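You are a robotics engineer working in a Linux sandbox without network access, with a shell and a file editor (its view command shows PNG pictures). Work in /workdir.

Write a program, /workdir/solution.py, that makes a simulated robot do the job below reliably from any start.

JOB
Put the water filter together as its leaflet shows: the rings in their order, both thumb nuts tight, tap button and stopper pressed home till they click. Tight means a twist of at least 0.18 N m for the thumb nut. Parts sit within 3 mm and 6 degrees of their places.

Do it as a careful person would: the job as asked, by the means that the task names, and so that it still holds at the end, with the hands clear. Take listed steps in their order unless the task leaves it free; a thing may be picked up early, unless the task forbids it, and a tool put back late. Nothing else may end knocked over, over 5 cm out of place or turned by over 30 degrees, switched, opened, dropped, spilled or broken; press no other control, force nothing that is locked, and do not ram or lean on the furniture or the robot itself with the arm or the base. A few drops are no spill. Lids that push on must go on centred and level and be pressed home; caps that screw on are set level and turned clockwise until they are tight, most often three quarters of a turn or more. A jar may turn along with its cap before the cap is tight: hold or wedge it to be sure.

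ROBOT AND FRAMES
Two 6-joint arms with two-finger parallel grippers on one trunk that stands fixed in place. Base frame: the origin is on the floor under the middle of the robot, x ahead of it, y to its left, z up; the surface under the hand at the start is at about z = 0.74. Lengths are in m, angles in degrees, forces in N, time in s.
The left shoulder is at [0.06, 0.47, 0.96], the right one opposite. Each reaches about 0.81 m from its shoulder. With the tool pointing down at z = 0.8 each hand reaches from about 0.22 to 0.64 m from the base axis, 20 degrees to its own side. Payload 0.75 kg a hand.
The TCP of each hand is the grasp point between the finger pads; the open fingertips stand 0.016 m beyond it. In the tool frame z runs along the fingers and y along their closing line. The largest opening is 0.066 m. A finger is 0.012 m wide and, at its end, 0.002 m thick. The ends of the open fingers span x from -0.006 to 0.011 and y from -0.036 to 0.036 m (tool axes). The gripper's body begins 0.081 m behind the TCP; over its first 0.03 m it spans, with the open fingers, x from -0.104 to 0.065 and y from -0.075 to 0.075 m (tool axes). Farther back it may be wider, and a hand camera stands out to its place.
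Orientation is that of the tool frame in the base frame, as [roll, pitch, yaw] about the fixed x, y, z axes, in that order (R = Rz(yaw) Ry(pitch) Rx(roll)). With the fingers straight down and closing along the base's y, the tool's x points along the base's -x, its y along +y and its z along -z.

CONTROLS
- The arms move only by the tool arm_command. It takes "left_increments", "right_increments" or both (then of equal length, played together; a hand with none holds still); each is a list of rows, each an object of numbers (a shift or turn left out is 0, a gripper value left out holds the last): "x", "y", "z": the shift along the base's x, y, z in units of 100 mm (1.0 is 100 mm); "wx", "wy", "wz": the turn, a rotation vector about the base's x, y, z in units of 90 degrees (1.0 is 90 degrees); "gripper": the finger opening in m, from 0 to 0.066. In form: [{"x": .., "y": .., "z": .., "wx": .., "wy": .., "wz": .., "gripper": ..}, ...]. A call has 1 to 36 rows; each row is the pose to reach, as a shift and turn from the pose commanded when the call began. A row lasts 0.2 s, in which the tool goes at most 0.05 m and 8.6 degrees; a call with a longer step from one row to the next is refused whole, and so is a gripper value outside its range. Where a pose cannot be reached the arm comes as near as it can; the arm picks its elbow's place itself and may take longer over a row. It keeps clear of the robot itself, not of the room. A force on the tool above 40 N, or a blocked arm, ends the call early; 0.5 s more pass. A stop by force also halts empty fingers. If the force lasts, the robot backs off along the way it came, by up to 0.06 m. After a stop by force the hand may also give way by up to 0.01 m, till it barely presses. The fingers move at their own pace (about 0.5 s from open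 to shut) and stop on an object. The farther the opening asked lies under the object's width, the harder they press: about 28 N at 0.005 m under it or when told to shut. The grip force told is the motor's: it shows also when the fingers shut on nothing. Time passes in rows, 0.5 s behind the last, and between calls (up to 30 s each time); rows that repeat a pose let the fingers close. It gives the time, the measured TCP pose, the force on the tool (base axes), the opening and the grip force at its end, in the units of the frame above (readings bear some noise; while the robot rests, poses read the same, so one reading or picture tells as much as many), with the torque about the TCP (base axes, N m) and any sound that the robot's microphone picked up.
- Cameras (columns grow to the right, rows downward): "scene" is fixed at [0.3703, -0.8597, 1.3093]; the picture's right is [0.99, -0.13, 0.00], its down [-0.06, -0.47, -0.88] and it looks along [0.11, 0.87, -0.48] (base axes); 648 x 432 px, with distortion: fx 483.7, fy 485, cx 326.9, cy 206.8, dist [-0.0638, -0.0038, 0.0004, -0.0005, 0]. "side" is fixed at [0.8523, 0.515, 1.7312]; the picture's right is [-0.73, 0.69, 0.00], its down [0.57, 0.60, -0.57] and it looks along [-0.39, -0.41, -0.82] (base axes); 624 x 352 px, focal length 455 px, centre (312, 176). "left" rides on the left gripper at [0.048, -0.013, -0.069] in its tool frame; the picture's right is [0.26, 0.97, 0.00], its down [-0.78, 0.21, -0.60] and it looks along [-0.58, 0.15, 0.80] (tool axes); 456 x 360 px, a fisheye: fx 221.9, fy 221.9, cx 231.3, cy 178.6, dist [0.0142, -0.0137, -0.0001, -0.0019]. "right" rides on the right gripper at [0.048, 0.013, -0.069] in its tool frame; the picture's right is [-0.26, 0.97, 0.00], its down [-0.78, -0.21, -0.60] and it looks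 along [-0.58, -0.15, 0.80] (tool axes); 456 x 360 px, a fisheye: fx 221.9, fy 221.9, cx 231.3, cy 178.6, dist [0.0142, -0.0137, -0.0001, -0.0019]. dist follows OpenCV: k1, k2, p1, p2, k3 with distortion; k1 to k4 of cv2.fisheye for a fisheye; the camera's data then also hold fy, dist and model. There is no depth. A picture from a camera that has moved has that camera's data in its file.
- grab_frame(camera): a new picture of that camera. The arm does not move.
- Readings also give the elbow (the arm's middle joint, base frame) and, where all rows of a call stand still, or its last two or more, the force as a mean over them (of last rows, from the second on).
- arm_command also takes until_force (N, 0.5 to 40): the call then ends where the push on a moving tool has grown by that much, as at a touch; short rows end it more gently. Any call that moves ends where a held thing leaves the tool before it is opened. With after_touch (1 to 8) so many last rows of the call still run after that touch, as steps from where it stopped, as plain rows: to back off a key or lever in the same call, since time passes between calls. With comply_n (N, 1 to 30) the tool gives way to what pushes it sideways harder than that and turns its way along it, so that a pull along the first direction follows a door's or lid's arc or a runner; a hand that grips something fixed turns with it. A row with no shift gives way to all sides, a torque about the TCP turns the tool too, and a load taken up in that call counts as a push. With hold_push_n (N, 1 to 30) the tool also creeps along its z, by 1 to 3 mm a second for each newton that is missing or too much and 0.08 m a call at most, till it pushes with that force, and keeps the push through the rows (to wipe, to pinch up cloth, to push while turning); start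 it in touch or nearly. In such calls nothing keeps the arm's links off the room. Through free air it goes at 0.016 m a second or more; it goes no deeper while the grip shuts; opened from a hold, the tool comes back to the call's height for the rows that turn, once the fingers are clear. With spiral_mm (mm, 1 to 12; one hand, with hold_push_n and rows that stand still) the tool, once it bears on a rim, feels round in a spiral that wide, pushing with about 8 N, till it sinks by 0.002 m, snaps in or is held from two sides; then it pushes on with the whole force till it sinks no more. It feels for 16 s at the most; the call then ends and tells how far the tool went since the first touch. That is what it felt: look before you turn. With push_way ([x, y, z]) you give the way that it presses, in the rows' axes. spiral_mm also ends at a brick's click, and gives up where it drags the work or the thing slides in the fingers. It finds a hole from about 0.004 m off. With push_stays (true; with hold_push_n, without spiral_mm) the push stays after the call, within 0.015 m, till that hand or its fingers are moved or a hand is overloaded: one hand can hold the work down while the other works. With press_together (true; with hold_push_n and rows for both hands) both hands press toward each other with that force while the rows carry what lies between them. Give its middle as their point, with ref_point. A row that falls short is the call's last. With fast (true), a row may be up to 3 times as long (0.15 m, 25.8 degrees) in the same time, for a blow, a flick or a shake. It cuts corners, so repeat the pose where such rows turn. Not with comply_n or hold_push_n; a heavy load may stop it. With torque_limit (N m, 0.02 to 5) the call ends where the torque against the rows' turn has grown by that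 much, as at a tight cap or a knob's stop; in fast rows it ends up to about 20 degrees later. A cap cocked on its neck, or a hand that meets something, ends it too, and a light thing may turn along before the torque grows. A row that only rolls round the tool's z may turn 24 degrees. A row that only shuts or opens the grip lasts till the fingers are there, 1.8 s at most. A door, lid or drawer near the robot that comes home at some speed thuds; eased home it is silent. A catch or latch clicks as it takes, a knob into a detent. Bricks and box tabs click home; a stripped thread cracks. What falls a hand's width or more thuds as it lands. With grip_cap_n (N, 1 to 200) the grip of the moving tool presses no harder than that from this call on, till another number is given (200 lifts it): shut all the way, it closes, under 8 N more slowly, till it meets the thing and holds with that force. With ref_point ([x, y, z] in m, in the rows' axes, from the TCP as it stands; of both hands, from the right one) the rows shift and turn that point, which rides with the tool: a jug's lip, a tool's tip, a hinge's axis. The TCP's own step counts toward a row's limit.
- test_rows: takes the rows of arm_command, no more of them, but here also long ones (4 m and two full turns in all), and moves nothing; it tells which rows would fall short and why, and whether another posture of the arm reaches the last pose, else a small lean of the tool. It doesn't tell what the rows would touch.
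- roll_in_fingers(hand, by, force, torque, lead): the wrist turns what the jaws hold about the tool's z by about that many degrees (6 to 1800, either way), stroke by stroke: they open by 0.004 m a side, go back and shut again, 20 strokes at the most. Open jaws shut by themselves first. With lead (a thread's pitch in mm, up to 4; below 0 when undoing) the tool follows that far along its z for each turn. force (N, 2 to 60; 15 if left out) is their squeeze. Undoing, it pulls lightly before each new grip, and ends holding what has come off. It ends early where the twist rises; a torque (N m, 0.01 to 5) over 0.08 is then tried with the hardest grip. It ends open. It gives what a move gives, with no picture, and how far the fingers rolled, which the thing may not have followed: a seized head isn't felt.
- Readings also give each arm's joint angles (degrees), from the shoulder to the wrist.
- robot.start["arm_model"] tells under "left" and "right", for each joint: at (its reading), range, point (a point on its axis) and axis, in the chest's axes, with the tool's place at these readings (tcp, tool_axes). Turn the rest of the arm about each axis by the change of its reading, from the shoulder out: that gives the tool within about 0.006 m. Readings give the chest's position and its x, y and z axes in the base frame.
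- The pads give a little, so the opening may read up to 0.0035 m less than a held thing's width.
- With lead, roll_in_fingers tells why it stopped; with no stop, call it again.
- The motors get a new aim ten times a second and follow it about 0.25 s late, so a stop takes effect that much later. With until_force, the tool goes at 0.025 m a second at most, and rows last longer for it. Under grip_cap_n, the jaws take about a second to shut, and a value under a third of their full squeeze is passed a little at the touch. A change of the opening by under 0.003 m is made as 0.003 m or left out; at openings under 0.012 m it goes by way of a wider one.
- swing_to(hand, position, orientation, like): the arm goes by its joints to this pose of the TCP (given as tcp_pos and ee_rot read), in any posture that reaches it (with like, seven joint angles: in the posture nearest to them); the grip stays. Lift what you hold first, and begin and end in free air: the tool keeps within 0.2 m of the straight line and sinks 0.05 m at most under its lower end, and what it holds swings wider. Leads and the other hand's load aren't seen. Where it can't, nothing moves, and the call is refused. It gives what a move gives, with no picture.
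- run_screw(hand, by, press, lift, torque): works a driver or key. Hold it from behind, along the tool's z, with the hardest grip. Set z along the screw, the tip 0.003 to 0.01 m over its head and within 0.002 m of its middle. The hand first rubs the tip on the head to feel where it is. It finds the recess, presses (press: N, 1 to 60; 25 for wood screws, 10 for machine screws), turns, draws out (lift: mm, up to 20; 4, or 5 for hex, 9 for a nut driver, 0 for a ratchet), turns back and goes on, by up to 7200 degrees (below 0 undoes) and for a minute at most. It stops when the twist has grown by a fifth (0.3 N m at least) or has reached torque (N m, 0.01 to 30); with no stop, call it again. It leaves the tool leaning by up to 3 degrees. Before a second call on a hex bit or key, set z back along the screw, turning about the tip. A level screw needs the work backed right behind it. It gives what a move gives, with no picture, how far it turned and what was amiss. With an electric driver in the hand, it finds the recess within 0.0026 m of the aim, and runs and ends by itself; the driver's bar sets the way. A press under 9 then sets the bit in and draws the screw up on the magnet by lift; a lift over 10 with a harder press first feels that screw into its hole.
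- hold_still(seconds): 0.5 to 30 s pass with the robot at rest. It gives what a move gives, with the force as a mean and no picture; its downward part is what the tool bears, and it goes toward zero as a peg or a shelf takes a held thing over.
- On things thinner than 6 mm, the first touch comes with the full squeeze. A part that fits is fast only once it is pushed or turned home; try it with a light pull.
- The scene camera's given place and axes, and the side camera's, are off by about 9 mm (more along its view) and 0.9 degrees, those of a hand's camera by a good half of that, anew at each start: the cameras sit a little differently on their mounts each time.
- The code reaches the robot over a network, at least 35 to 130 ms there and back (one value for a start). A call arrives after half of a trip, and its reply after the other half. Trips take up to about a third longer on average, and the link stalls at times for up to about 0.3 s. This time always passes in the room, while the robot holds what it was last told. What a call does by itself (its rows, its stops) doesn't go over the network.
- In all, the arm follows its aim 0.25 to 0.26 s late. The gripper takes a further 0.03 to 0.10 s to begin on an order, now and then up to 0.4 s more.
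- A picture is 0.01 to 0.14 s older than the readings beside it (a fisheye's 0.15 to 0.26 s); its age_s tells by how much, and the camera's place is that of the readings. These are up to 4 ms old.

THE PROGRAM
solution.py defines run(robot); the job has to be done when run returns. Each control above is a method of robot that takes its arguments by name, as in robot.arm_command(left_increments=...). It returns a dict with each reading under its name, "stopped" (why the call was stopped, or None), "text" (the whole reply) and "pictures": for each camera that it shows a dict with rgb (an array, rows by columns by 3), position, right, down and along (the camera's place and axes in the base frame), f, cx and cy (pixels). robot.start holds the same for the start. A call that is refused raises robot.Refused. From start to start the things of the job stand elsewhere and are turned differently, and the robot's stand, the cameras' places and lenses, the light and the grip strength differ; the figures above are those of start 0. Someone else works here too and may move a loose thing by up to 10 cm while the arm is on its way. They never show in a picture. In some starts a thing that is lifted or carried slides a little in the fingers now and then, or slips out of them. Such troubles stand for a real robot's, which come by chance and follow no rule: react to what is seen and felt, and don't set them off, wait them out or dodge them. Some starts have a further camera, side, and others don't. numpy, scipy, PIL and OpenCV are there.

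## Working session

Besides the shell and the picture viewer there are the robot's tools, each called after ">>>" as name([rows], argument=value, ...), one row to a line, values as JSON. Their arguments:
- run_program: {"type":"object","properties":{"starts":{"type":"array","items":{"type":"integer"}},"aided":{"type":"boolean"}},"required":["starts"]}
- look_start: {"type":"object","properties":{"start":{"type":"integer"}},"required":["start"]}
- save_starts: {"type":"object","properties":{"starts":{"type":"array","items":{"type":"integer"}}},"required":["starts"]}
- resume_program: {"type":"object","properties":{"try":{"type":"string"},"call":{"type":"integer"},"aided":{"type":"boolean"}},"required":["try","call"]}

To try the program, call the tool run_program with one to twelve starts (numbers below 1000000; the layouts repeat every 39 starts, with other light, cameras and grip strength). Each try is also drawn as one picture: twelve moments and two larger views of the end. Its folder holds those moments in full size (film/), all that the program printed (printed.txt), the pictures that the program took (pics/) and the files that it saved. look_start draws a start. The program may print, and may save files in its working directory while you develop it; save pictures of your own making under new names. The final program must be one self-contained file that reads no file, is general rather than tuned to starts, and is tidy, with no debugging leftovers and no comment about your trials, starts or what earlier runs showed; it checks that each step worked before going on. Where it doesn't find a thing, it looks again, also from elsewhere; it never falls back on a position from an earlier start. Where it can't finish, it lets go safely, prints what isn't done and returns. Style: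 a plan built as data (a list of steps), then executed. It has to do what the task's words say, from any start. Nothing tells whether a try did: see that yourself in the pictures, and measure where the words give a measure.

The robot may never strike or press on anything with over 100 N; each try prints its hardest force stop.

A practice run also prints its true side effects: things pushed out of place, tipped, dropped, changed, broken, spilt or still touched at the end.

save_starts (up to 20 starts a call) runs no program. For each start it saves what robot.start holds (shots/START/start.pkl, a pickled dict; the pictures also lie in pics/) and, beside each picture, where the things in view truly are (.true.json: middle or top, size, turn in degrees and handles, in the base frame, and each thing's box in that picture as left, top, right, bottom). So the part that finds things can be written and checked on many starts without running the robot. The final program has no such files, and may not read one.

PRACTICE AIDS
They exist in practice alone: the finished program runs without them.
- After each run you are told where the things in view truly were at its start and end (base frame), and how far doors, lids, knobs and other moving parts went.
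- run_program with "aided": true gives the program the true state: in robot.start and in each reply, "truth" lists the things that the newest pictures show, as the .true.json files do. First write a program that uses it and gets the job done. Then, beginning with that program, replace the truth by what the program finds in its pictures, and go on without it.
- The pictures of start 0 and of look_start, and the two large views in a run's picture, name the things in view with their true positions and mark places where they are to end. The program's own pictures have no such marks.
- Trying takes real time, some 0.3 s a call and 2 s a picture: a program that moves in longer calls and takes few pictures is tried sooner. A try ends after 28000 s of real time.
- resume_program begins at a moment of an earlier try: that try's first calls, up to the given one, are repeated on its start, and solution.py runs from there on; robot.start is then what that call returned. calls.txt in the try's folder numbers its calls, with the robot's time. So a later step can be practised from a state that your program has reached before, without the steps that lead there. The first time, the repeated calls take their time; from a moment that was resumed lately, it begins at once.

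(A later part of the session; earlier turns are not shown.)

```bash
cd /workdir; cat src/h_grasps.py src/j_plan.py src/k_looking.py
```

```text
# ---------------------------------------------------------------- choosing grasps

FINGERS_DOWN = np.diag([-1.0, 1.0, -1.0])
SPINS = np.array([spun(angle) for angle in np.radians(np.arange(0, 360, 12))])
HEADINGS = np.radians(np.arange(0, 360, 45))
HEADROOM, NUT_HEADROOM = 0.045, 0.035
STROKE_STEP = 4


def grasp_pose(kind, lean, rise=0.0, side=0, askew=0.0, spin=0.0):
    """The tool in a part's frame, leaning from its axis by so many degrees and closing across it, squarely or askew."""
    R = turn(rad(spin) * UP) @ turn([rad(askew), 0, 0]) @ turn([0, -rad(lean), 0]) @ FINGERS_DOWN
    height = kind.grip_height + rise * min(max(2 * math.cos(rad(lean)), -1), 1)
    return pose([0, side * kind.grip_radius, height] - R @ PINCH, R)


def square_grasps(kind):
    """The proper ways to hold a kind of part, and what each costs."""
    choices = [(lean, rise, side) for lean in range(-174, 180, 6) for rise in (0, 0.002, 0.004)
               for side in ((-1, 1) if kind.grip_radius else (0,))]
    lean, rise, _ = np.array(choices).T
    return np.array([grasp_pose(kind, *choice) for choice in choices]), np.sin(np.radians(lean)) ** 2 + 3 * (rise / kind.top) ** 2 + 60 * rise + 0.7 * (lean < 0)


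def gap_for(kind, narrow=False):
    return min(kind.width + (0.009 if narrow else 0.016), WIDE_OPEN)


def way_back(tools):
    """The steepest way out from between open fingers."""
    across = tools[..., :3, 1]
    way = UP - across * across[..., 2:]
    return way / norm(way, axis=-1, keepdims=True)


@dataclass
class Stop:
    """A pose where a part lies or is to go, what stands around, and how far above it the way has to be clear."""
    pose: np.ndarray
    things: list
    headroom: float = HEADROOM
    final: bool = False


@dataclass
class Move:
    """Which arm picks a part up, with which pose of the tool, how awkward that is, and where it takes the part."""
    arm: Arm
    tool: np.ndarray
    cost: float
    stop: Stop


def rate_tools(room, arm, tools, kind, stop, spare=0.0005):
    """A cost for each pose of the tool at a stop, infinite if it or the way up from it is out of reach or blocked."""
    cost = np.where(tools[:, 2, 2] < -0.3, 0.0, np.inf)
    least = np.full(len(tools), 0.01)
    things = [*stop.things, Thing(kind, stop.pose)]
    ways = np.tile(UP, (len(tools), 1)) if stop.final else way_back(tools)
    for height in (0, stop.headroom, 0.4 * stop.headroom):
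        index = np.flatnonzero(np.isfinite(cost))
        postures = arm.calibration.angles(shifted(tools[index], height * ways[index]))
        least[index] = np.minimum(least[index], room.clearance(arm, postures, gap_for(kind, stop.final), things=things, wary=True))
        cost[index] = np.where(least[index] > spare, np.maximum(cost[index], room.strain(postures)), np.inf)
    return cost + 3 * np.exp(-least.clip(spare) / 0.002)


def rate_grasps(room, grasps, kind, stop):
    """For each arm and grasp, the best pose of the tool round the part's axis at a stop, and its cost."""
    tools = (stop.pose @ SPINS)[None] @ grasps[:, None]
    costs = np.array([rate_tools(room, arm, tools.reshape(-1, 4, 4), kind, stop).reshape(tools.shape[:2]) for arm in room.arms])
    return tools[np.arange(len(grasps)), costs.argmin(2)], costs.min(2)


def awkward_grasps(room, kind, stop):
    """Grasps for a part in a tight spot, found by trying many and varying the best, and what each costs."""
    dice = np.random.default_rng(0)
    low, high = np.array([[-200, 0, 0, -90, -20], [200, 0.007, 0, 90, 380]])
    choices = dice.uniform(low, high, (12000, 5))
    for scatter in ([6, 0.002, 0, 10, 10], [3, 0.001, 0, 5, 5], [2, 0.0005, 0, 3, 3], [0] * 5):
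        grasps = np.array([grasp_pose(kind, *choice) for choice in choices])
        costs = 1 + 200 * choices[:, 1] + 3 * np.sin(np.radians(2 * choices[:, 3])) ** 2
        best = np.argsort(costs + np.min([rate_tools(room, arm, stop.pose @ grasps, kind, stop, -0.05) for arm in room.arms], axis=0))[:20]
        choices = np.vstack([choices[best], dice.normal(np.repeat(choices[best], 40, axis=0), scatter).clip(low, high)])
    return grasps[best], costs[best]


def ways_to_grip(room, kind, stop):
    """The grasps that take a part at a stop, square ones if there are good ones, with the tool's poses and the costs."""
    grasps, grasp_costs = square_grasps(kind)
    tools, costs = rate_grasps(room, grasps, kind, stop)
    if costs.min() > 3 and kind.radius < 0.03:
        grasps, grasp_costs = map(np.concatenate, zip((grasps, grasp_costs), awkward_grasps(room, kind, stop)))
        tools, costs = rate_grasps(room, grasps, kind, stop)
    return grasps, tools, costs + grasp_costs


def within_reach(room, kind, stop):
    return np.isfinite(rate_grasps(room, square_grasps(kind)[0], kind, stop)[1]).sum() > 3


def free_places(room, kind, things, count=5):
    """Places on the board, far apart, with room for a part and for the fingers round it."""
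    places = carry(room.board, [[x, y, 0] for x in np.linspace(-0.125, 0.125, 11) for y in np.linspace(-0.4, 0.4, 33)])
    gaps = np.min([norm(other.place[:2] - places[:, :2], axis=1) - other.kind.radius - 0.04 * (other.kind is BASE)
                   for other in things], axis=0) - kind.radius
    merit = np.where(gaps > 0.008, gaps.clip(max=0.045) - 0.1 * abs(places[:, 0] - 0.39) - 0.04 * abs(abs(places[:, 1]) - 0.18), -1)
    chosen = []
    while len(chosen) < count and merit.max() > -1:
        chosen.append(places[merit.argmax()])
        merit[norm(places - chosen[-1], axis=1) < 0.11] = -1
    return chosen


def plan_move(room, thing, goal):
    """The first move that takes a part towards its goal: right there, or to a place to regrasp it. None if there is none."""
    kind, others = thing.kind, room.around(thing)
    grasps, grasp_costs = square_grasps(kind)
    stops = [Stop(thing.pose, others), goal]
    tools, costs = zip(*(rate_grasps(room, grasps, kind, stop) for stop in stops))
    sideways = [slanted(90, heading) for heading in HEADINGS if kind.radius < 0.03]
    for axes, enough in (([], 10), ([UP], 19), (sideways, np.inf)) if np.isfinite(costs[0]).any() else ():
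        stops += [Stop(lying(kind, place, axis, BOARD), others) for axis in axes for place in free_places(room, kind, others)]
        costs = [*costs, *(rate_grasps(room, grasps, kind, stop)[1] for stop in stops[len(costs):])]
        moves = np.array(costs)[:, None] + np.array(costs) + grasp_costs
        to_go, towards = dijkstra(np.nan_to_num(moves.min((2, 3)) + 3, posinf=0), indices=1, return_predecessors=True)
        if to_go[0] < enough:
            arm, grasp = divmod(moves[0, towards[0]].argmin(), len(grasps))
            return Move(room.arms[arm], tools[0][arm, grasp], costs[0][arm, grasp], stops[towards[0]])
    return None


def plan_fetch(room, thing, places, others):
    """A move that takes a part to one of the places, gripped askew if need be. None if there is none."""
    kind, tilt = thing.kind, tilt_of(thing.pose)
    axes = [UP] if tilt < 60 else [-UP] if tilt > 150 else [slanted(90, heading) for heading in HEADINGS]
    grasps, tools, costs = ways_to_grip(room, kind, Stop(thing.pose, room.around(thing)))
    few = np.argsort(costs.min(0))[:20]
    best, least = None, np.inf
    for rank, place in enumerate(places):
        for stop in (Stop(lying(kind, place, axis, BOARD), others) for axis in axes):
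            totals = costs[:, few] + rate_grasps(room, grasps[few], kind, stop)[1] + 0.5 * rank
            if totals.min() < least:
                arm, grasp = divmod(totals.argmin(), len(few))
                best, least = Move(room.arms[arm], tools[arm, few[grasp]], costs[arm, few[grasp]], stop), totals.min()
    return best


def find_blocker(room, thing):
    """The thing that keeps the hand from a part most; of equal ones the smallest."""
    others = room.around(thing)
    near = sorted(others, key=lambda other: other.kind.distance(carry(inverse(other.pose), thing.place)))[:3]
    costs = [ways_to_grip(room, thing.kind, Stop(thing.pose, [other for other in others if other is not blocker]))[2].min()
             + 5 * blocker.kind.extent for blocker in near]
    return near[np.argmin(costs)]


def plan_stroke(room, nut):
    """The arm and the tool's poses for the longest clockwise turn that can be given to a nut, leaning little if it can be."""
    best, most = None, 0.0
    upright = nut.pose @ np.array([spun(-angle) for angle in np.radians(np.arange(0, 720, STROKE_STEP))])
    for arm in room.arms:
        for lean in range(-60, 66, 6):
            tools = upright @ grasp_pose(NUT, lean, 0.001)
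            postures = arm.calibration.angles(tools)
            clear = room.clearance(arm, postures[:len(tools) // 2], gap_for(NUT, True), things=room.around(nut)) > 0.002
            smooth = np.r_[True, np.nan_to_num(abs(np.diff(postures, axis=0)).max(1), nan=9) < rad(12)]
            for margin, worth in ((rad(9), 1.0), (rad(3), 0.6)):
                fine = np.tile(clear, 2) & smooth & (comfort(postures) > margin)
                first, end = max(np.flatnonzero(np.diff(np.r_[0, fine, 0])).reshape(-1, 2), key=np.ptp, default=(0, 0))
                middle = (first + end) // 2
                merit = worth * min(end - first, 60) / (1 + abs(lean) / 60 + 0.1 * (lean < 0) + 0.1 * room.strain(postures[[middle]])[0])
                if (end - first >= 10 and merit > most
                        and comfort(arm.calibration.angles(shifted(tools[middle], NUT_HEADROOM * UP))) > 0):
                    best, most = (arm, tools[max(first, middle - 30):min(end, middle + 30)]), merit
    if best is None:
        raise Trouble("there is no room to turn the thumb nut")
    return best


# ---------------------------------------------------------------- choosing viewpoints

VIEW_POSES = np.array([pose(rotation=turn_onto(UP, slanted(lean, heading)) @ FINGERS_DOWN) @ spin for spin in SPINS[::3]
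                       for lean in (0, 18, 36, 52) for heading in np.radians(np.arange(0, 360, 30 if lean else 360))])


def viewpoint(room, arm, point, distance, views=()):
    """The cost and the posture of the best look at a point, from about so far before the fingers and from a new side."""
    farther = np.repeat([1.0, 1.6, 2.6], len(VIEW_POSES))
    tools = np.tile(VIEW_POSES, (3, 1, 1))
    tools[:, :3, 3] = point - 0.012 * tools[:, :3, 0] - distance * farther[:, None] * tools[:, :3, 2]
    postures = arm.calibration.angles(tools)
    clear = room.clearance(arm, postures, WIDE_OPEN) > 0.014
    if not clear.any():
        return np.inf, None
    postures, eyes = postures[clear], (tools[clear] @ arm.calibration.mount())[:, :3, 3]
    ways = (eyes - point) / norm(eyes - point, axis=1, keepdims=True)
    cost = (room.strain(postures) + 0.2 * abs(postures - arm.angles).max(1) + 3 * np.log(farther[clear])
            + ((np.arccos(ways[:, 2]) - rad(35)) / rad(25)) ** 2)
    for thing in room.around():
        for corner in carry(inverse(thing.pose), point + CORNERS):
            if 0.003 < thing.kind.distance(corner) < 0.25 and norm(thing.place - point) > 0.01:
                cost += 2 * (thing.kind.depth(corner, carry(inverse(thing.pose), eyes)) > 0)
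    for view in views:
        cost += 5 * np.exp(-(np.arccos((ways @ unit(view.camera()[:3, 3] - point)).clip(-1, 1)) / rad(40)) ** 2)
    return cost.min(), postures[cost.argmin()]


# ---------------------------------------------------------------- the plan


@dataclass(frozen=True)
class Step:
    """What to do with a part, and where its middle then lies on its support (mm).

    A fitted part drops so many mm to its place and slides the last of these, starting at most so many degrees askew.
    A pressed part may get so many N."""
    action: str
    kind: Kind
    place: tuple
    drop: float = 0.0
    slide: float = 0.0
    askew: float = 2.5
    force: float = 0.0
    support: Kind = BASE

    @property
    def slot(self):
        return self.kind, self.place[1]

    def __str__(self):
        return f"{self.action} a {self.kind.name}" if self.kind.count > 1 else f"{self.action} the {self.kind.name}"


def on_both_rods(action, kind, height, *details):
    return [Step(action, kind, (0, y, height), *details) for y in (39, -39)]


PLAN = [
    Step("fit", BUTTON, (116.1, 0, 71.5), 46, 12.5),
    Step("press", BUTTON, (116.1, 0, 70), force=16),
    *on_both_rods("fit", SEAT, 137.9, 119, 86),
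    *on_both_rods("fit", MINERAL, 151.4, 110, 77),
    *on_both_rods("fit", CARBON, 169.4, 92, 59),
    *on_both_rods("fit", SAND, 187.4, 74, 41),
    *on_both_rods("fit", CANDLE, 173.4, 95, 54, 0.9),
    *on_both_rods("fit", NUT, 219, 41, 8),
    *on_both_rods("tighten", NUT, 212),
    Step("fit", TANK, (0, 0, 185.9), 110, 9.5),
    Step("fit", LID, (0, 0, 61.6), 42, 9, support=TANK),
    Step("fit", STOPPER, (0, 0, 21), 43, 10, support=LID),
    Step("press", STOPPER, (0, 0, 19), force=40, support=LID),
]


# ---------------------------------------------------------------- looking around

REST = np.radians([5, -28, 112, 0, 95, 5])
TOUR = np.radians([[25, -21, 116, -11, 84, 126], [22, -17, 114, -24, 102, -4], [14, 9, 85, -24, 81, -122],
                   [-6, 36, 47, -29, 92, -122], [-28, 21, 72, -27, 68, -79], [-68, 25, 60, 20, 77, -129],
                   [-56, 13, 74, -2, 97, -47], [-48, -3, 102, 14, 104, 25], [-68, 0, 98, 35, 91, 83],
                   [-36, 37, 43, 37, 100, 92], [-33, -25, 123, 34, 68, 74], [4, 20, 68, 8, 100, 25]])
MIRROR = {"left": np.ones(6), "right": np.array([-1, 1, 1, -1, 1, -1])}


class Looker:
    """Moves the arms through free air, one at a time, and keeps what is known of the room up to date."""

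    def __init__(self, robot):
        self.arms = [Arm(robot, name) for name in HANDS]
        self.room = Room(self.arms)
        self.built, self.last_seen = {}, []

    @property
    def base(self):
        return self.built[BASE, 0]

    def loose(self, kind=None):
        return [thing for thing in self.room.around() if thing not in self.built.values() and kind in (None, thing.kind)]

    def parked(self, arm):
        return abs(arm.angles - REST * MIRROR[arm.name]).max() < rad(5)

    def park(self, arm):
        if not self.parked(arm):
            arm.follow(self.room.route(arm, REST * MIRROR[arm.name], arm.opening))

    def travel(self, arm, posture, opening=None):
        if comfort(posture) < -LEEWAY:
            raise Trouble(f"the {arm.name} arm cannot reach that far")
        self.park(self.arms[arm is self.arms[0]])
        arm.follow(self.room.route(arm, posture, max(arm.opening, opening or 0)), opening)

    def rise(self, arm, least=0.02, way=UP):
        """Draws the hand straight back, at least so far and till it is in the clear."""
        heights = np.arange(0.005, 0.16, 0.005)
        postures = arm.calibration.angles(shifted(np.tile(arm.tool, (len(heights), 1, 1)), heights[:, None] * way))
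        clear = (self.room.clearance(arm, postures, arm.opening, arm.held, leeway=arm.leeway) > 0.012) & (heights >= least)
        count = min(np.append(clear, True).argmax() + 1, np.append(comfort(postures) < -0.7 * arm.leeway, True).argmax())
        if count:
            arm.follow(postures[:count][::-2][::-1])

    def tour(self):
        """Views of the whole table, from both hands."""
        views = []
        for arm in (arm for arm in self.arms if not arm.held):
            postures = TOUR * MIRROR[arm.name]
            for posture in postures[self.room.clearance(arm, postures, WIDE_OPEN) > 0.015] if self.room.things else postures:
                self.travel(arm, posture, WIDE_OPEN)
                views.append(arm.look())
        return views

    def look_at(self, point, distance, count=2, arms=None):
        """Views of a point from different sides."""
        views = []
        for _ in range(count):
            choices = [(*viewpoint(self.room, arm, point, distance, views), arm) for arm in arms or self.arms if not arm.held]
            _, posture, arm = min(choices, key=lambda choice: choice[0])
            if posture is not None:
                self.travel(arm, posture, WIDE_OPEN)
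                views.append(arm.look())
        return views

    def survey(self):
        """Calibrates the arms and finds the things."""
        views, calibrations = self.tour(), [arm.calibration for arm in self.arms]
        for arm in calibrations:
            own = [view for view in views if view.calibration is arm]
            mount = mount_from_fingers([view.picture for view in own], arm.read_mount, own[-1].opening)
            arm.expected[12:] = arm.errors[12:] = difference(arm.read_mount, mount)
        doubtful = take_stock(self.room, views)
        self.built[BASE, 0] = self.room.things[0]
        for arm in self.arms:
            views += self.look_at(carry(self.base.pose, [0.03, 0, 0.15]), 0.1, 4, [arm])
        adjust(views, self.room.things, (4, 3, 2, 2), cameras=True, calibrations=calibrations)
        if agreement(views, self.base, self.room.things) < 0.3:
            raise Trouble("the filter's base was not found")
        self.settle_doubts(doubtful)
        self.search(KINDS, views)

    def forget(self, thing):
        if thing in self.room.things:
            self.room.things.remove(thing)
            self.last_seen.append(thing.place)

    def inspect(self, thing):
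        """Looks at a part from near by. Gives it as it truly lies, or None if it is not there."""
        views = self.look_at(thing.place + thing.kind.top * UP, 0.035 + thing.kind.radius)
        known = thing in self.room.things
        self.room.things = [other for other in self.room.things if other is not thing]
        if thing.kind.colour:
            kinds = [kind for kind in KINDS if kind.colour == thing.kind.colour and self.room.lacks(kind)]
            score, found = recognise(self.room, views, kinds, thing.place, guess=thing)
        else:
            found = replace(thing, spread=LOOSE)
            score = refit(views, found, self.room.things)
        if score < (0.35 if known and norm(found.place - thing.place) < 0.0025 else 0.5):
            self.last_seen.append(thing.place)
            return None
        if found.kind in RINGS:
            found.kind = max(RINGS, key=lambda kind: colouring(views, replace(found, kind=kind), self.room.things) + 0.15 * (kind is found.kind))
        found.doubted = False
        self.room.things.append(found)
        return found

    def settle_doubts(self, guesses):
        for guess in guesses:
            if self.room.lacks(guess.kind) and self.room.gap_at(guess.place) > 0.004 and not self.inspect(guess):
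                self.last_seen.pop()

    def search(self, kinds, views=()):
        """Looks for lacking things of these kinds: round where they were last, where the view was poor, and all over."""
        views, places, self.last_seen = list(views), self.last_seen, []
        for look in ("near", "hidden", "all", "hidden"):
            if not any(self.room.lacks(kind) for kind in kinds):
                break
            if look == "near":
                new = [view for place in places for view in self.look_at(np.r_[place[:2], PART_HEIGHT], 0.17, 3)]
            elif look == "all":
                views, new = [], self.tour()
            else:
                new = [view for place in (hidden_places(self.room, views)[:4] if views else ())
                       for view in self.look_at(np.r_[place, PART_HEIGHT], 0.14)]
            if new:
                views += new
                self.take_in(views)

    def search_on_things(self, kind):
        """Looks for a small part that may have fallen on the base's plate, on the lid or into the tank."""
        for large in self.room.around():
            if large.kind in DECKS and kind.colour and self.room.lacks(kind):
                level = self.room.level_at(large.place)
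                overhead = Overhead(self.look_at(np.r_[large.place[:2], max(level, large.place[2]) + 0.04], 0.14, 3))
                places = overhead.peaks(overhead.patches(kind.colour, level - kind.bottom, 0.016), 0.2)
                for place in places[norm(places - large.place[:2], axis=1) < large.kind.radius][:3]:
                    if self.room.lacks(kind):
                        self.inspect(Thing(kind, lying(kind, place, UP, level)))

    def take_in(self, views):
        """Drops the things that the views show to be gone, and adds those that are new."""
        for thing in self.loose():
            near = [view for view in best_views(views, thing.place, self.room.around(thing), 3)
                    if norm(view.camera()[:3, 3] - thing.place) < 0.33]
            if len(near) > 1 and agreement(near, thing, self.room.things) < 0.15:
                self.forget(thing)
        find_large(self.room, views)
        self.settle_doubts(find_small(self.room, views))

    def assembly(self, spread):
        """The base and what is built on it, as one thing."""
        places = carry(inverse(self.base.pose), [part.place for part in self.built.values()])
        tubes = [part.kind.tubes + [0, 0, z, z, x, y] for part, (x, y, z) in zip(self.built.values(), places)]
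        return Thing(Kind("filter", None, 1e3 * np.vstack(tubes)), self.base.pose, spread)

    def apart_from_base(self):
        return [thing for thing in self.room.things if thing not in self.built.values()]

    def base_stands(self, view):
        """Whether a view shows the base where it is thought to be."""
        seen = self.assembly(STANDING * [0.1, 0.1, 1, 1, 1, 0.2])
        return (refit([view], seen, self.apart_from_base(), (5, 3, 2, 2)) > 0.3
                and norm(carry(seen.pose - self.base.pose, RODS.tubes[:, [4, 5, 3]]), axis=1).max() < 0.002)

    def shift_base(self, new):
        change = new @ inverse(self.base.pose)
        for thing in self.built.values():
            thing.pose = change @ thing.pose

    def measure_base(self, views, guesses):
        """Moves the base to where the views show it, starting from guessed poses. Tells whether they do show it."""
        assembly = self.assembly(STANDING)
        trials = [replace(assembly, pose=guess) for guess in guesses]
        scores = [refit(views, trial, self.apart_from_base()) for trial in trials]
        if max(scores) > 0.33:
            self.shift_base(trials[np.argmax(scores)].pose)
        return max(scores) > 0.33

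    def find_base_again(self):
        """Makes sure where the base stands, in case it has been moved."""
        def look_closely():
            views = self.look_at(carry(self.base.pose, [0.03, 0, 0.19]), 0.12, 5)
            return self.measure_base(views, [self.base.pose @ spun(angle) for angle in (0, 0.1, -0.1)])

        if self.built and not look_closely():
            views = self.tour()
            found = find_base(views, Overhead(views)).pose
            if not (self.measure_base(views, [found, pose(found[:3, 3], self.base.pose[:3, :3])]) and look_closely()):
                raise Trouble("the filter's base is not where it was")
```

```bash
cd /workdir; cat src/i_survey.py; cat mk.sh; cat summ.py
```

```text
# ---------------------------------------------------------------- finding things

WORK_AREA = np.array([[0.16, -0.68], [0.78, 0.68]])
PART_HEIGHT = 0.759


def on_level(camera, rays, height):
    """Where rays (camera frame) meet a level plane, and how far away."""
    ways = np.einsum("...ij,...j->...i", camera[..., :3, :3], rays)
    distance = (camera[..., 2, 3] - height) / np.maximum(-ways[..., 2], 1e-3)
    return camera[..., :2, 3] + distance[..., None] * ways[..., :2], distance


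def colour_spots(view):
    """The colour and the ray of each patch that could be a small part."""
    camera, spots = view.camera(), []
    for number, colour in enumerate(TINTS):
        mask = (view.picture.likeness(colour) > 0.5).astype(np.uint8)
        for contour in cv2.findContours(mask, cv2.RETR_LIST, cv2.CHAIN_APPROX_NONE)[0]:
            if 20 < len(contour) < 200 and cv2.contourArea(contour, True) < -0.055 * len(contour) ** 2:
                rays = view.picture.rays(contour)
                ray = unit(rays.mean(0))
                place, distance = on_level(camera, ray, PART_HEIGHT)
                if (0.009 < norm(rays - ray, axis=1).mean() * distance < 0.034 and distance < 0.55
                        and np.all((place > WORK_AREA[0]) & (place < WORK_AREA[1])) and view.sees(rays, (), camera).all()):
                    spots.append((number, ray))
    return spots


def calibrate_roughly(views):
    """Finds the joint offsets at which the colour spots of different views fall together on the table."""
    arms = list({id(view.calibration): view.calibration for view in views}.values())
    spots = [(number, colour, ray) for number, view in enumerate(views) for colour, ray in colour_spots(view)]
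    number, colour, rays = (np.array(column) for column in zip(*spots))
    owner = np.array([arms.index(views[each].calibration) for each in number])
    angles = np.array([views[each].angles for each in number])
    first, second = np.nonzero((number[:, None] < number) & (colour[:, None] == colour))

    def scatter(offsets, width, pairs):
        places = np.zeros((len(rays), 2))
        for index, (arm, offset) in enumerate(zip(arms, offsets.reshape(-1, 6))):
            own = owner == index
            places[own] = on_level(arm.tool(angles[own] + offset * arm.spread[:6]) @ arm.mount(), rays[own], PART_HEIGHT)[0]
        gaps = ((places[first[pairs]] - places[second[pairs]]) ** 2).sum(1)
        return 0.25 * offsets @ offsets - np.exp(-0.5 * gaps / width ** 2).sum()

    offsets = np.zeros((len(arms), 6))
    for index in range(len(arms)):
        pairs = (owner[first] == index) & (owner[second] == index)
        trials = np.tile(offsets, (7 ** 3, 1, 1))
        trials[:, index, 3:] = 0.8 * (np.indices((7, 7, 7)).reshape(3, -1).T - 3)
        offsets = min(trials, key=lambda trial: scatter(trial.ravel(), 0.015, pairs))
    for width in (0.012, 0.006):
        offsets = minimize(scatter, offsets.ravel(), (width, slice(None)), tol=0.05).x
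    for arm, offset in zip(arms, offsets.reshape(-1, 6)):
        arm.errors[:6] += offset * arm.spread[:6]


class Overhead:
    """Many views laid over each other on level planes, as maps of the work area."""

    CELL = 0.002

    def __init__(self, views, others=()):
        self.views, self.masks = views, []
        self.cells = np.stack(np.meshgrid(*(np.arange(*span, self.CELL) for span in WORK_AREA.T), indexing="ij"), -1)
        for view in views:
            camera, picture = view.camera(), view.picture
            pixels = np.stack(np.meshgrid(np.arange(1.5, picture.width, 4), np.arange(1.5, picture.height, 4)), -1)
            rays = picture.rays(pixels)
            clear = view.sees(rays * on_level(camera, rays, PART_HEIGHT)[1][:, None].clip(0, 1), others, camera)
            self.masks.append(cv2.erode(clear.reshape(pixels.shape[:2]).astype(np.float32), None))

    def mean(self, height, measure):
        """The mean over the views of measure(picture, pixels) at a height, and how well each cell is seen."""
        points = np.dstack([self.cells, np.full(self.cells.shape[:2], height)]).astype(np.float32)
        total = weights = 0.0
        for view, mask in zip(self.views, self.masks):
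            camera = view.camera()
            local = (points - camera[:3, 3].astype(np.float32)) @ camera[:3, :3].astype(np.float32)
            pixels = view.picture.project(local)
            sharpness = (0.33 * max(camera[2, 3] - height, 0) / (local ** 2).sum(-1)) ** 2
            weight = view.picture.sample((pixels - 1.5) / 4, mask) * sharpness.clip(0, 2) * (sharpness > 0.04)
            total, weights = total + weight * measure(view.picture, pixels), weights + weight
        return total / (weights + 0.15), weights

    def at(self, layer, points):
        return map_coordinates(layer, np.moveaxis((points[..., :2] - WORK_AREA[0]) / self.CELL, -1, 0), order=1)

    def band(self, inner, outer):
        """A ring-shaped filter that sums to 1, and the direction of each of its cells as a complex number."""
        reach = int(outer / self.CELL) + 2
        offsets = self.CELL * np.arange(-reach, reach + 1)
        offsets = offsets[:, None] + 1j * offsets
        ring = (np.minimum(abs(offsets) - inner, outer - abs(offsets)) / self.CELL + 0.5).clip(0, 1)
        return ring / ring.sum(), np.exp(1j * np.angle(offsets))

    def edges(self, height):
        """Strength of the edges, with twice their direction as the phase."""
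        def measure(picture, pixels):
            down, right = np.gradient(picture.sample(pixels), axis=(0, 1))
            tensor = ((down + 1j * right) ** 2).mean(-1)
            return tensor / (abs(tensor) + 6.0 ** 2)
        return self.mean(height, measure)[0]

    def circles(self, edges, radius, slack):
        """For each cell, how well the edges follow a circle round it."""
        ring, direction = self.band(radius - slack, radius + slack)
        return fftconvolve(edges, ring / direction ** 2, "same").real

    def patches(self, colour, height, radius):
        """For each cell, how much of a colour there is in a disc round it, wide areas of that colour left out."""
        likeness = self.mean(height, lambda picture, pixels: picture.sample(pixels, picture.likeness(colour)))[0]
        likeness = cv2.morphologyEx(likeness, cv2.MORPH_TOPHAT, (self.band(-1, 0.036)[0] > 0).astype(np.uint8))
        return fftconvolve(likeness, self.band(-1, 0.8 * radius)[0], "same")

    def peaks(self, score, least, apart=0.025):
        """The places of the score's peaks, the highest first."""
        top = (score == cv2.dilate(score, np.ones((2 * int(apart / self.CELL / 1.4) + 1,) * 2))) & (score > least)
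        return self.cells[top][np.argsort(-score[top])]


def find_board(overhead):
    """The board's pose: the rectangle of its size that stands out brightest from the table."""
    shade = overhead.mean(BOARD, lambda picture, pixels: np.log(picture.sample(pixels)[..., 1:].sum(-1) + 40))[0]
    slopes = np.dstack(np.gradient(shade)).reshape(-1, 2).clip(-0.1, 0.1)
    fits = []
    for heading in np.radians(np.arange(-20, 20.1, 0.25)):
        axes = turn(heading * UP)[:, :2].T
        middle, score = np.array([0, 0, (BOARD + TABLE) / 2]), 0.0
        for axis, half in zip(axes, BOARD_SIZE):
            along = overhead.cells.reshape(-1, 2) @ axis[:2] / overhead.CELL + 500
            rise = np.convolve(np.bincount(along.round().astype(int), slopes @ axis[:2], 1000), [1, 2, 1], "same")
            span = round(2 * half / overhead.CELL)
            both = np.sqrt(rise[:-span].clip(0) * -rise[span:].clip(max=0))
            middle, score = middle + axis * ((both.argmax() - 500) * overhead.CELL + half), score + both.max()
        fits.append((score, pose(middle, turn(heading * UP))))
    return max(fits, key=lambda fit: fit[0])[1]


def find_backdrop(room, views):
    """The wide pale areas behind the board, such as the leaflet, as a tree of places."""
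    overhead = Overhead(views, [thing for thing in room.things if thing.kind.radius > 0.025])
    pale = overhead.mean(TABLE + 0.004, lambda picture, pixels: picture.sample(pixels, picture.likeness("white")))[0] > 0.3
    pale &= room.beyond_board(np.dstack([overhead.cells, pale]))[..., :2].max(-1) > 0.01
    for thing in room.things:
        pale &= norm(overhead.cells - thing.place[:2], axis=-1) > thing.kind.radius * (1 + 0.5 * (thing.kind is TANK))
    pale = cv2.morphologyEx(pale.astype(np.uint8), cv2.MORPH_OPEN, np.ones((14, 14))) > 0
    return cKDTree(np.vstack([overhead.cells[pale & (overhead.cells[..., 0] > BACK_OF_TABLE)], WORK_AREA[1]]))


def best_views(views, point, others, count):
    """The views that show a point from nearest by."""
    rated = []
    for view in views:
        local = carry(inverse(view.camera()), point + CORNERS)
        rated.append(view.sees(local, others, view.camera()).mean() ** 2 / norm(local[0]))
    return [views[index] for index in np.argsort(rated)[::-1][:count] if rated[index] > 0]


def find_base(views, overhead):
    """The base by its top rim, set so that its rods fall on dark spots and its tap on the side that shows one."""
    place = overhead.peaks(overhead.circles(overhead.edges(BOARD + 0.135), 0.087, 0.003), 0)[0]
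    poses = np.array([spun(heading) for heading in np.radians(np.arange(180))])
    poses = np.vstack([shifted(poses, [*place + 0.001 * (np.array(step) - 8), BOARD]) for step in np.ndindex(17, 17)])
    dark = sum(overhead.mean(BOARD + height, lambda picture, pixels: 255 - picture.sample(pixels)[..., 2])[0]
               for height in (0.15, 0.18, 0.21))
    dark = cv2.morphologyEx(dark, cv2.MORPH_TOPHAT, np.ones((9, 9)))
    best = poses[overhead.at(dark, carry(poses, RODS.tubes[:, [4, 5, 2]])).prod(1).argmax()]
    bases = [Thing(BASE, best @ spun(heading), STANDING) for heading in (0, math.pi)]
    for base in bases:
        adjust(views, [base], (2, 2))
    return max(bases, key=lambda base: agreement(views, Thing(TAP, base.pose), [base]))


def recognise(room, views, kinds, place, thorough=True, guess=None):
    """The part that fits best at a place, lying flat or in any other way, and its score. A guess comes with close views."""
    views = views if guess else best_views(views, np.r_[place[:2], PART_HEIGHT], room.things, 6)
    others = [other for other in room.things if norm(other.place[:2] - place[:2]) < other.kind.extent + 0.15]
    inset = -room.beyond_board(np.r_[place[:2], BOARD])[:2].max()

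    def fitted(thing, reaches):
        return refit(views, thing, others, reaches) - room.misfit(thing), thing

    def best(trials):
        rough = sorted((fitted(thing, (10, 6, 3) if guess else (5, 3)) for thing in trials), key=lambda fit: -fit[0])
        return max((fitted(thing, (3, 2, 2)) for _, thing in rough[:4]), key=lambda fit: fit[0])

    flat = best([Thing(kind, lying(kind, place, axis, room.level_at(place)), FLAT if thorough or inset > 0.008 else LOOSE)
                 for kind in kinds for axis in (UP, -UP)[:2 - kind.two_faced]])
    if not thorough or flat[0] > 0.68 and not -0.03 < inset < 0.004 and not guess:
        return flat
    other = best([Thing(kind, lying(kind, place, slanted(tilt, heading), room.level_at(place, 0.01)), LOOSE)
                  for kind in ([flat[1].kind] if flat[0] > 0.68 else kinds) for tilt in (25, 52, 90, 130, 160)[:5 - 2 * kind.two_faced]
                  for heading in HEADINGS[::1 + (tilt > 135)]] + [replace(guess, spread=LOOSE) for guess in [guess] if guess])
    score, thing = other if other[0] > flat[0] + 0.03 and 5 < tilt_of(other[1].pose) < 175 or other[0] > flat[0] + 0.15 else flat
    if thing.kind.two_faced and thing.axis[2] < 0:
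        thing.pose = nudged(thing.pose, [0, 0, 0, math.pi, 0, 0])
    return score, thing


def find_large(room, views):
    """Adds the base, the tank and the lid to the room, where they are not known yet."""
    overhead = Overhead(views, [thing for thing in room.things if thing.kind is BASE])
    if room.lacks(BASE):
        room.things.append(find_base(views, overhead))
    for kind, rim in ((TANK, TANK.top), (LID, -0.005)):
        if room.lacks(kind):
            score = overhead.circles(overhead.edges(BOARD - 0.002 + rim - kind.bottom), kind.radius - 0.001, 0.004)
            for place in [place for place in overhead.peaks(score, 0.15) if room.gap_at(place) > 0.03][:1]:
                thing = Thing(kind, lying(kind, place, UP, BOARD - 0.002), LOOSE)
                if refit(views, thing, room.things) > 0.35:
                    room.things.append(thing)


def likely_places(room, views):
    """Places where unknown small parts may lie, the likeliest first, each with the colour seen there."""
    overhead = Overhead(views, [thing for thing in room.things if thing.kind in (BASE, LID)])
    low, high = overhead.edges(BOARD + 0.015), overhead.edges(BOARD + 0.059)
    patches = np.array([overhead.patches(colour, PART_HEIGHT, 0.016) for colour in TINTS])
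    coloured = patches.max(0) + 0.7 * (overhead.circles(low, 0.02, 0.002) + overhead.circles(low, 0.0055, 0.0015))
    white = overhead.patches("white", BOARD + 0.027, 0.026) + maximum_filter(
        overhead.circles(high, 0.0266, 0.002) + overhead.circles(high, 0.004, 0.002), 3)
    return ([(place, TINTS[np.argmax([overhead.at(layer, place[None]) for layer in patches])]) for place in overhead.peaks(coloured, 0.3)]
            + [(place, "white") for place in overhead.peaks(white, 0.4)])


def find_small(room, views, thorough=True):
    """Adds the small parts that the views show and that are not known yet. Gives the places that stay in doubt."""
    doubtful = []
    for place, colour in likely_places(room, views):
        kinds = [kind for kind in KINDS if kind.colour == colour and room.lacks(kind)]
        if kinds and room.gap_at(place) > 0.004 and sum(each == colour for _, each, _ in doubtful) < 4:
            score, thing = recognise(room, views, kinds, place, thorough)
            if score > (0.5 if thorough else 0.4):
                room.things.append(thing)
            else:
                doubtful.append((score, colour, thing))
    return [thing for _, _, thing in sorted(doubtful, key=lambda fit: -fit[0]) if room.lacks(thing.kind)]


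def take_stock(room, views):
    """Calibrates the arms on the views of a survey, and finds the board and the things."""
    calibrations = [arm.calibration for arm in room.arms]
    calibrate_roughly(views)
    for thorough in (False, True):
        room.things, room.board = [], find_board(Overhead(views))
        find_large(room, views)
        doubtful = find_small(room, views, thorough)
        marks = [thing for thing in room.things if thorough or thing.kind not in (BASE, CANDLE)]
        adjust(views, marks, (2, 2, 2) if thorough else (4, 3, 3, 2, 2), room.things, True, calibrations)
    room.backdrop = find_backdrop(room, views)
    return doubtful


def hidden_places(room, views):
    """The places on and round the board that the views show worst."""
    overhead = Overhead(views, room.around())
    seen = overhead.mean(PART_HEIGHT, lambda picture, pixels: 1)[1]
    cells = np.dstack([overhead.cells, seen])
    open_ground = np.all(room.beyond_board(cells)[..., :2] < 0.07, axis=-1) & (cells[..., 0] > PLATFORM_FRONT + 0.03)
    for thing in room.around():
        open_ground &= norm(overhead.cells - thing.place[:2], axis=-1) > thing.kind.radius + 0.012
    return overhead.peaks(fftconvolve(open_ground / (1 + seen), overhead.band(-1, 0.03)[0], "same"), 0.15, 0.12)


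#!/bin/bash
cd /workdir; cat src/*.py exp/log.py "$@" > solution.py; python -m py_compile solution.py
import sys,glob,re
for d in sorted(sum((glob.glob(f'runs/{a}*') for a in sys.argv[1:]),[])):
    try: L=open(d+'/out.txt').read().split('\n')
    except: continue
    out=[]; cur=None; xx={}
    for l in L:
        m=re.match(r'(survey|prepare|fit|press|tighten) \[(\d+) (\d+)s\] ?(.*)',l)
        if m:
            w=m[4].split(); name=m[1] if not w else m[1][0]+':'+w[2][:4].replace('tap','btn')+('-' if w[-1]=='-39' else '')
            if w and w[2]=='tank': name='f:lid'
            if not cur or cur['n']!=name: cur=dict(n=name,c=int(m[2]),ev=[]); out.append(cur)
        elif cur:
            s=l.strip(); ev=cur['ev']
            if s.startswith('XX'): ev.append('X('+' '.join(s.split()[3:]).replace('the ','')[:38]+')')
            elif s.startswith('line_up'): ev.append('L')
            elif s.startswith('=see_in_hand') and ev and ev[-1][0]=='L' and l.startswith('    '): ev[-1]+='.'
            elif s.startswith('set_down'): ev.append('S')
            elif s.startswith('fetch'): ev.append('F')
            elif s.startswith('draw_base'): ev.append('D')
            elif s.startswith('find_base_again'): ev.append('B')
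            elif s.startswith('=inspect  from'): ev.append('?')
            elif s.startswith('=stroke'): ev.append('s') if not(ev and ev[-1][0]=='s') else ev.__setitem__(-1,'s%d'%(int(ev[-1][1:] or 1)+1))
            elif s.startswith('!!') and 'torque' in s: ev.append('T')
            elif s.startswith('!!') and 'snap' not in s: ev.append('!('+' '.join(s.split()[2:]).replace('None','').replace('stopped in row','')[:50]+')')
    print(d[5:],' | '.join(f"{o['n']}@{o['c']} "+' '.join(o['ev'][:14]) for o in out if o['ev'] not in ([],['L.'],['L..'],['L...'])),'|| last',out[-1]['n'] if out else '',L[-2][:60])
```

```bash
cd /workdir; cat exp/log.py; python - <<'E'
for l in (33,34,36,38,12,5,24,26,29,1,11,6): print(l,[l+39*k for k in range(5,9)])
E
```

```text
# ======== development trace
import pickle, time, functools, traceback, sys
np.set_printoptions(suppress=True,linewidth=200)
def say(*a): open('out.txt','a').write('  '*DEPTH[0]+' '.join(str(np.round(x,2)) if isinstance(x,(np.ndarray,float)) else str(x) for x in a)+'\n')
DEPTH=[0]; SNAPS=[]; G={}
class Logged:
    def __init__(s,r): s.r=r; s.start=r.start; s.Refused=r.Refused; s.log=[('start',{},dict(r.start))]; s.time=0; s.truth=[]; G['robot']=s
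    def __getattr__(s,n):
        def f(**k):
            r=getattr(s.r,n)(**k); d=dict(r); d.pop('text',None)
            if d.get('pictures'): d['pictures']={c:{**p,'rgb':cv2.imencode('.png',np.asarray(p['rgb'],np.uint8))[1]} for c,p in d['pictures'].items()}
            s.log.append((n,k,d)); s.time=r.get('time',s.time)
            if n=='grab_frame': s.truth=r.get('truth') or []
            if r.get('heard') or r.get('stopped'): say('!!',len(s.log)-1,r.get('heard'),r.get('stopped'))
            return r
        return f
    def done(s): pickle.dump(s.log,open('log.pkl','wb')); pickle.dump(SNAPS,open('snaps.pkl','wb'))
def brief(x):
    if isinstance(x,Thing): return f"{x.kind.name}{(x.place*1e3).round(1).tolist()}t{tilt_of(x.pose):.0f}"
    if isinstance(x,Arm): return x.name
    if isinstance(x,Move): return f"{x.arm.name} lean{180-tilt_of(x.tool):.0f} c{x.cost:.1f} ->{'FINAL' if x.stop.final else (x.stop.pose[:3,3].round(2).tolist(),round(tilt_of(x.stop.pose)))}"
    if isinstance(x,Step): return f"{x} {x.place[1]}"
    if isinstance(x,(float,np.floating)): return f"{x:.4g}"
    if isinstance(x,tuple): return ' '.join(map(brief,x))
    if isinstance(x,Kind): return x.name
    return ''
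def snap(name,args):
    w=G.get('w')
    if w: SNAPS.append(dict(name=name,call=len(G['robot'].log),args=[brief(a) for a in args],errors=[a.calibration.errors.copy() for a in w.arms],board=w.room.board,backdrop=None,
        things=[(t.kind.name,t.pose.copy(),[a.calibration for a in w.arms].index(t.holder) if t.holder else None,t in w.built.values()) for t in w.room.things],
        thing=[(a.kind.name,a.pose.copy()) for a in args if isinstance(a,Thing)]))
def traced(f,name,head=True,after=None):
    @functools.wraps(f)
    def g(*a,**k):
        snap(name,a); t=time.process_time()
        if head: say(f"{name} [{len(G['robot'].log)} {G['robot'].time:.0f}s]",' '.join(filter(None,map(brief,a))))
        DEPTH[0]+=head
        try: r=f(*a,**k)
        except Exception as e:
            if not getattr(e,'told',0): say('XX',name,type(e).__name__,e); e.told=1
            raise
        finally: DEPTH[0]-=head
        if not head or after: say(f"={name}",brief(r),after(r,*a) if after else '',f'cpu{time.process_time()-t:.0f}' if time.process_time()-t>3 else '')
        return r
    return g
def true_near(name,p):
    c=[o for o in G['robot'].truth if o['name']==name and 'centre' in o]
    o=min(c,key=lambda o:norm(np.array(o['centre'])-p),default=None)
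    return f"true{((np.array(o['centre'])-p)*1e3).round(1).tolist()}t{o['tilt']}" if o else ''
for n in ('survey','search','draw_base','fetch','prepare','fit','press','tighten','recover','pick','set_down','find_base_again','line_up'): setattr(Assembler,n,traced(getattr(Assembler,n),n))
Assembler.inspect=traced(Assembler.inspect,'inspect',False,lambda r,w,t:('from '+brief(t)+' '+true_near(t.kind.name,(r or t).place)))
Assembler.check=traced(Assembler.check,'check',False,lambda r,w,s,p,v:f"{len(v)} miss{((p.place-w.goal(s,[]).pose[:3,3])*1e3).round(1)} a{G['a']:.2f} "+true_near(p.kind.name,p.place))
Assembler.see_in_hand=traced(Assembler.see_in_hand,'see_in_hand',False,lambda r,w,a,v:f"{(a.held.place*1e3).round(1)} ax{np.degrees(np.arcsin(a.held.axis[:2])).round(1)} a{agreement([v],a.held):.2f} op{a.opening*1e3:.1f}")
Assembler.base_stands=traced(Assembler.base_stands,'base_stands',False,lambda r,w,v:f"{r} a{G['a']:.2f}")
Assembler.measure_base=traced(Assembler.measure_base,'measure_base',False,lambda r,w,v,g:f"{r} {(w.base.place[:2]*1e3).round(1)} {deg(math.atan2(w.base.pose[1,0],w.base.pose[0,0])):.1f} a{G['a']:.2f}")
Arm.close_in=traced(Arm.close_in,'close_in',False,lambda r,a,g,p,*w:f"aside{((carry(a.tool,p)-carry(g,p))[:2]*1e3).round(1)}")
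Arm.lower=traced(Arm.lower,'lower',False)
plan_move=traced(plan_move,'plan_move',False); plan_fetch=traced(plan_fetch,'plan_fetch',False); find_blocker=traced(find_blocker,'find_blocker',False)
plan_stroke=traced(plan_stroke,'plan_stroke',False,lambda r,*a:f"{len(r[1])*4}deg lean{180-tilt_of(r[1][0]):.0f}")
_rec=recognise
def recognise(*a,**k):
    r=_rec(*a,**k)
    if k.get('guess'): say('rec',brief(r))
    return r
_agr=agreement
def agreement(*a,**k): G['a']=_agr(*a,**k); return G['a']
_run=run; _init=Assembler.__init__
def _i(s,r): _init(s,r); G['w']=s
Assembler.__init__=_i
def run(robot):
    robot=Logged(robot)
    try: _run(robot)
    except Exception: say(traceback.format_exc()); print('CRASH')
    finally: say('cpu',time.process_time()); robot.done()
def true_of(name,p):
    c=[o for o in G['robot'].truth if o['name']==name and 'centre' in o]
    o=min(c,key=lambda o:norm(np.array(o['centre'])-p),default=None)
    return f"true{o['centre']} yaw{o['yaw']}" if o else ''
def _st(r,w,a,n,c):
    m=[x[2] for x in G['robot'].log[-4:] if x[0]=='arm_command' and 'torque_limit' in x[1]][-1]
    return f"{r[0]}/{c} {(n.place*1e3).round(1)} a{G['a']:.2f} off{((carry(a.tool,PINCH)-n.place)*1e3).round(1)} M{m[a.name+'_moment'][2]} "+true_of('thumb nut',n.place)
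Assembler.stroke=traced(Assembler.stroke,'stroke',False,_st)
33 [228, 267, 306, 345]
34 [229, 268, 307, 346]
36 [231, 270, 309, 348]
38 [233, 272, 311, 350]
12 [207, 246, 285, 324]
5 [200, 239, 278, 317]
24 [219, 258, 297, 336]
26 [221, 260, 299, 338]
29 [224, 263, 302, 341]
1 [196, 235, 274, 313]
11 [206, 245, 284, 323]
6 [201, 240, 279, 318]
```

```bash
cd /workdir; ./mk.sh
```

```text
(no output)
```

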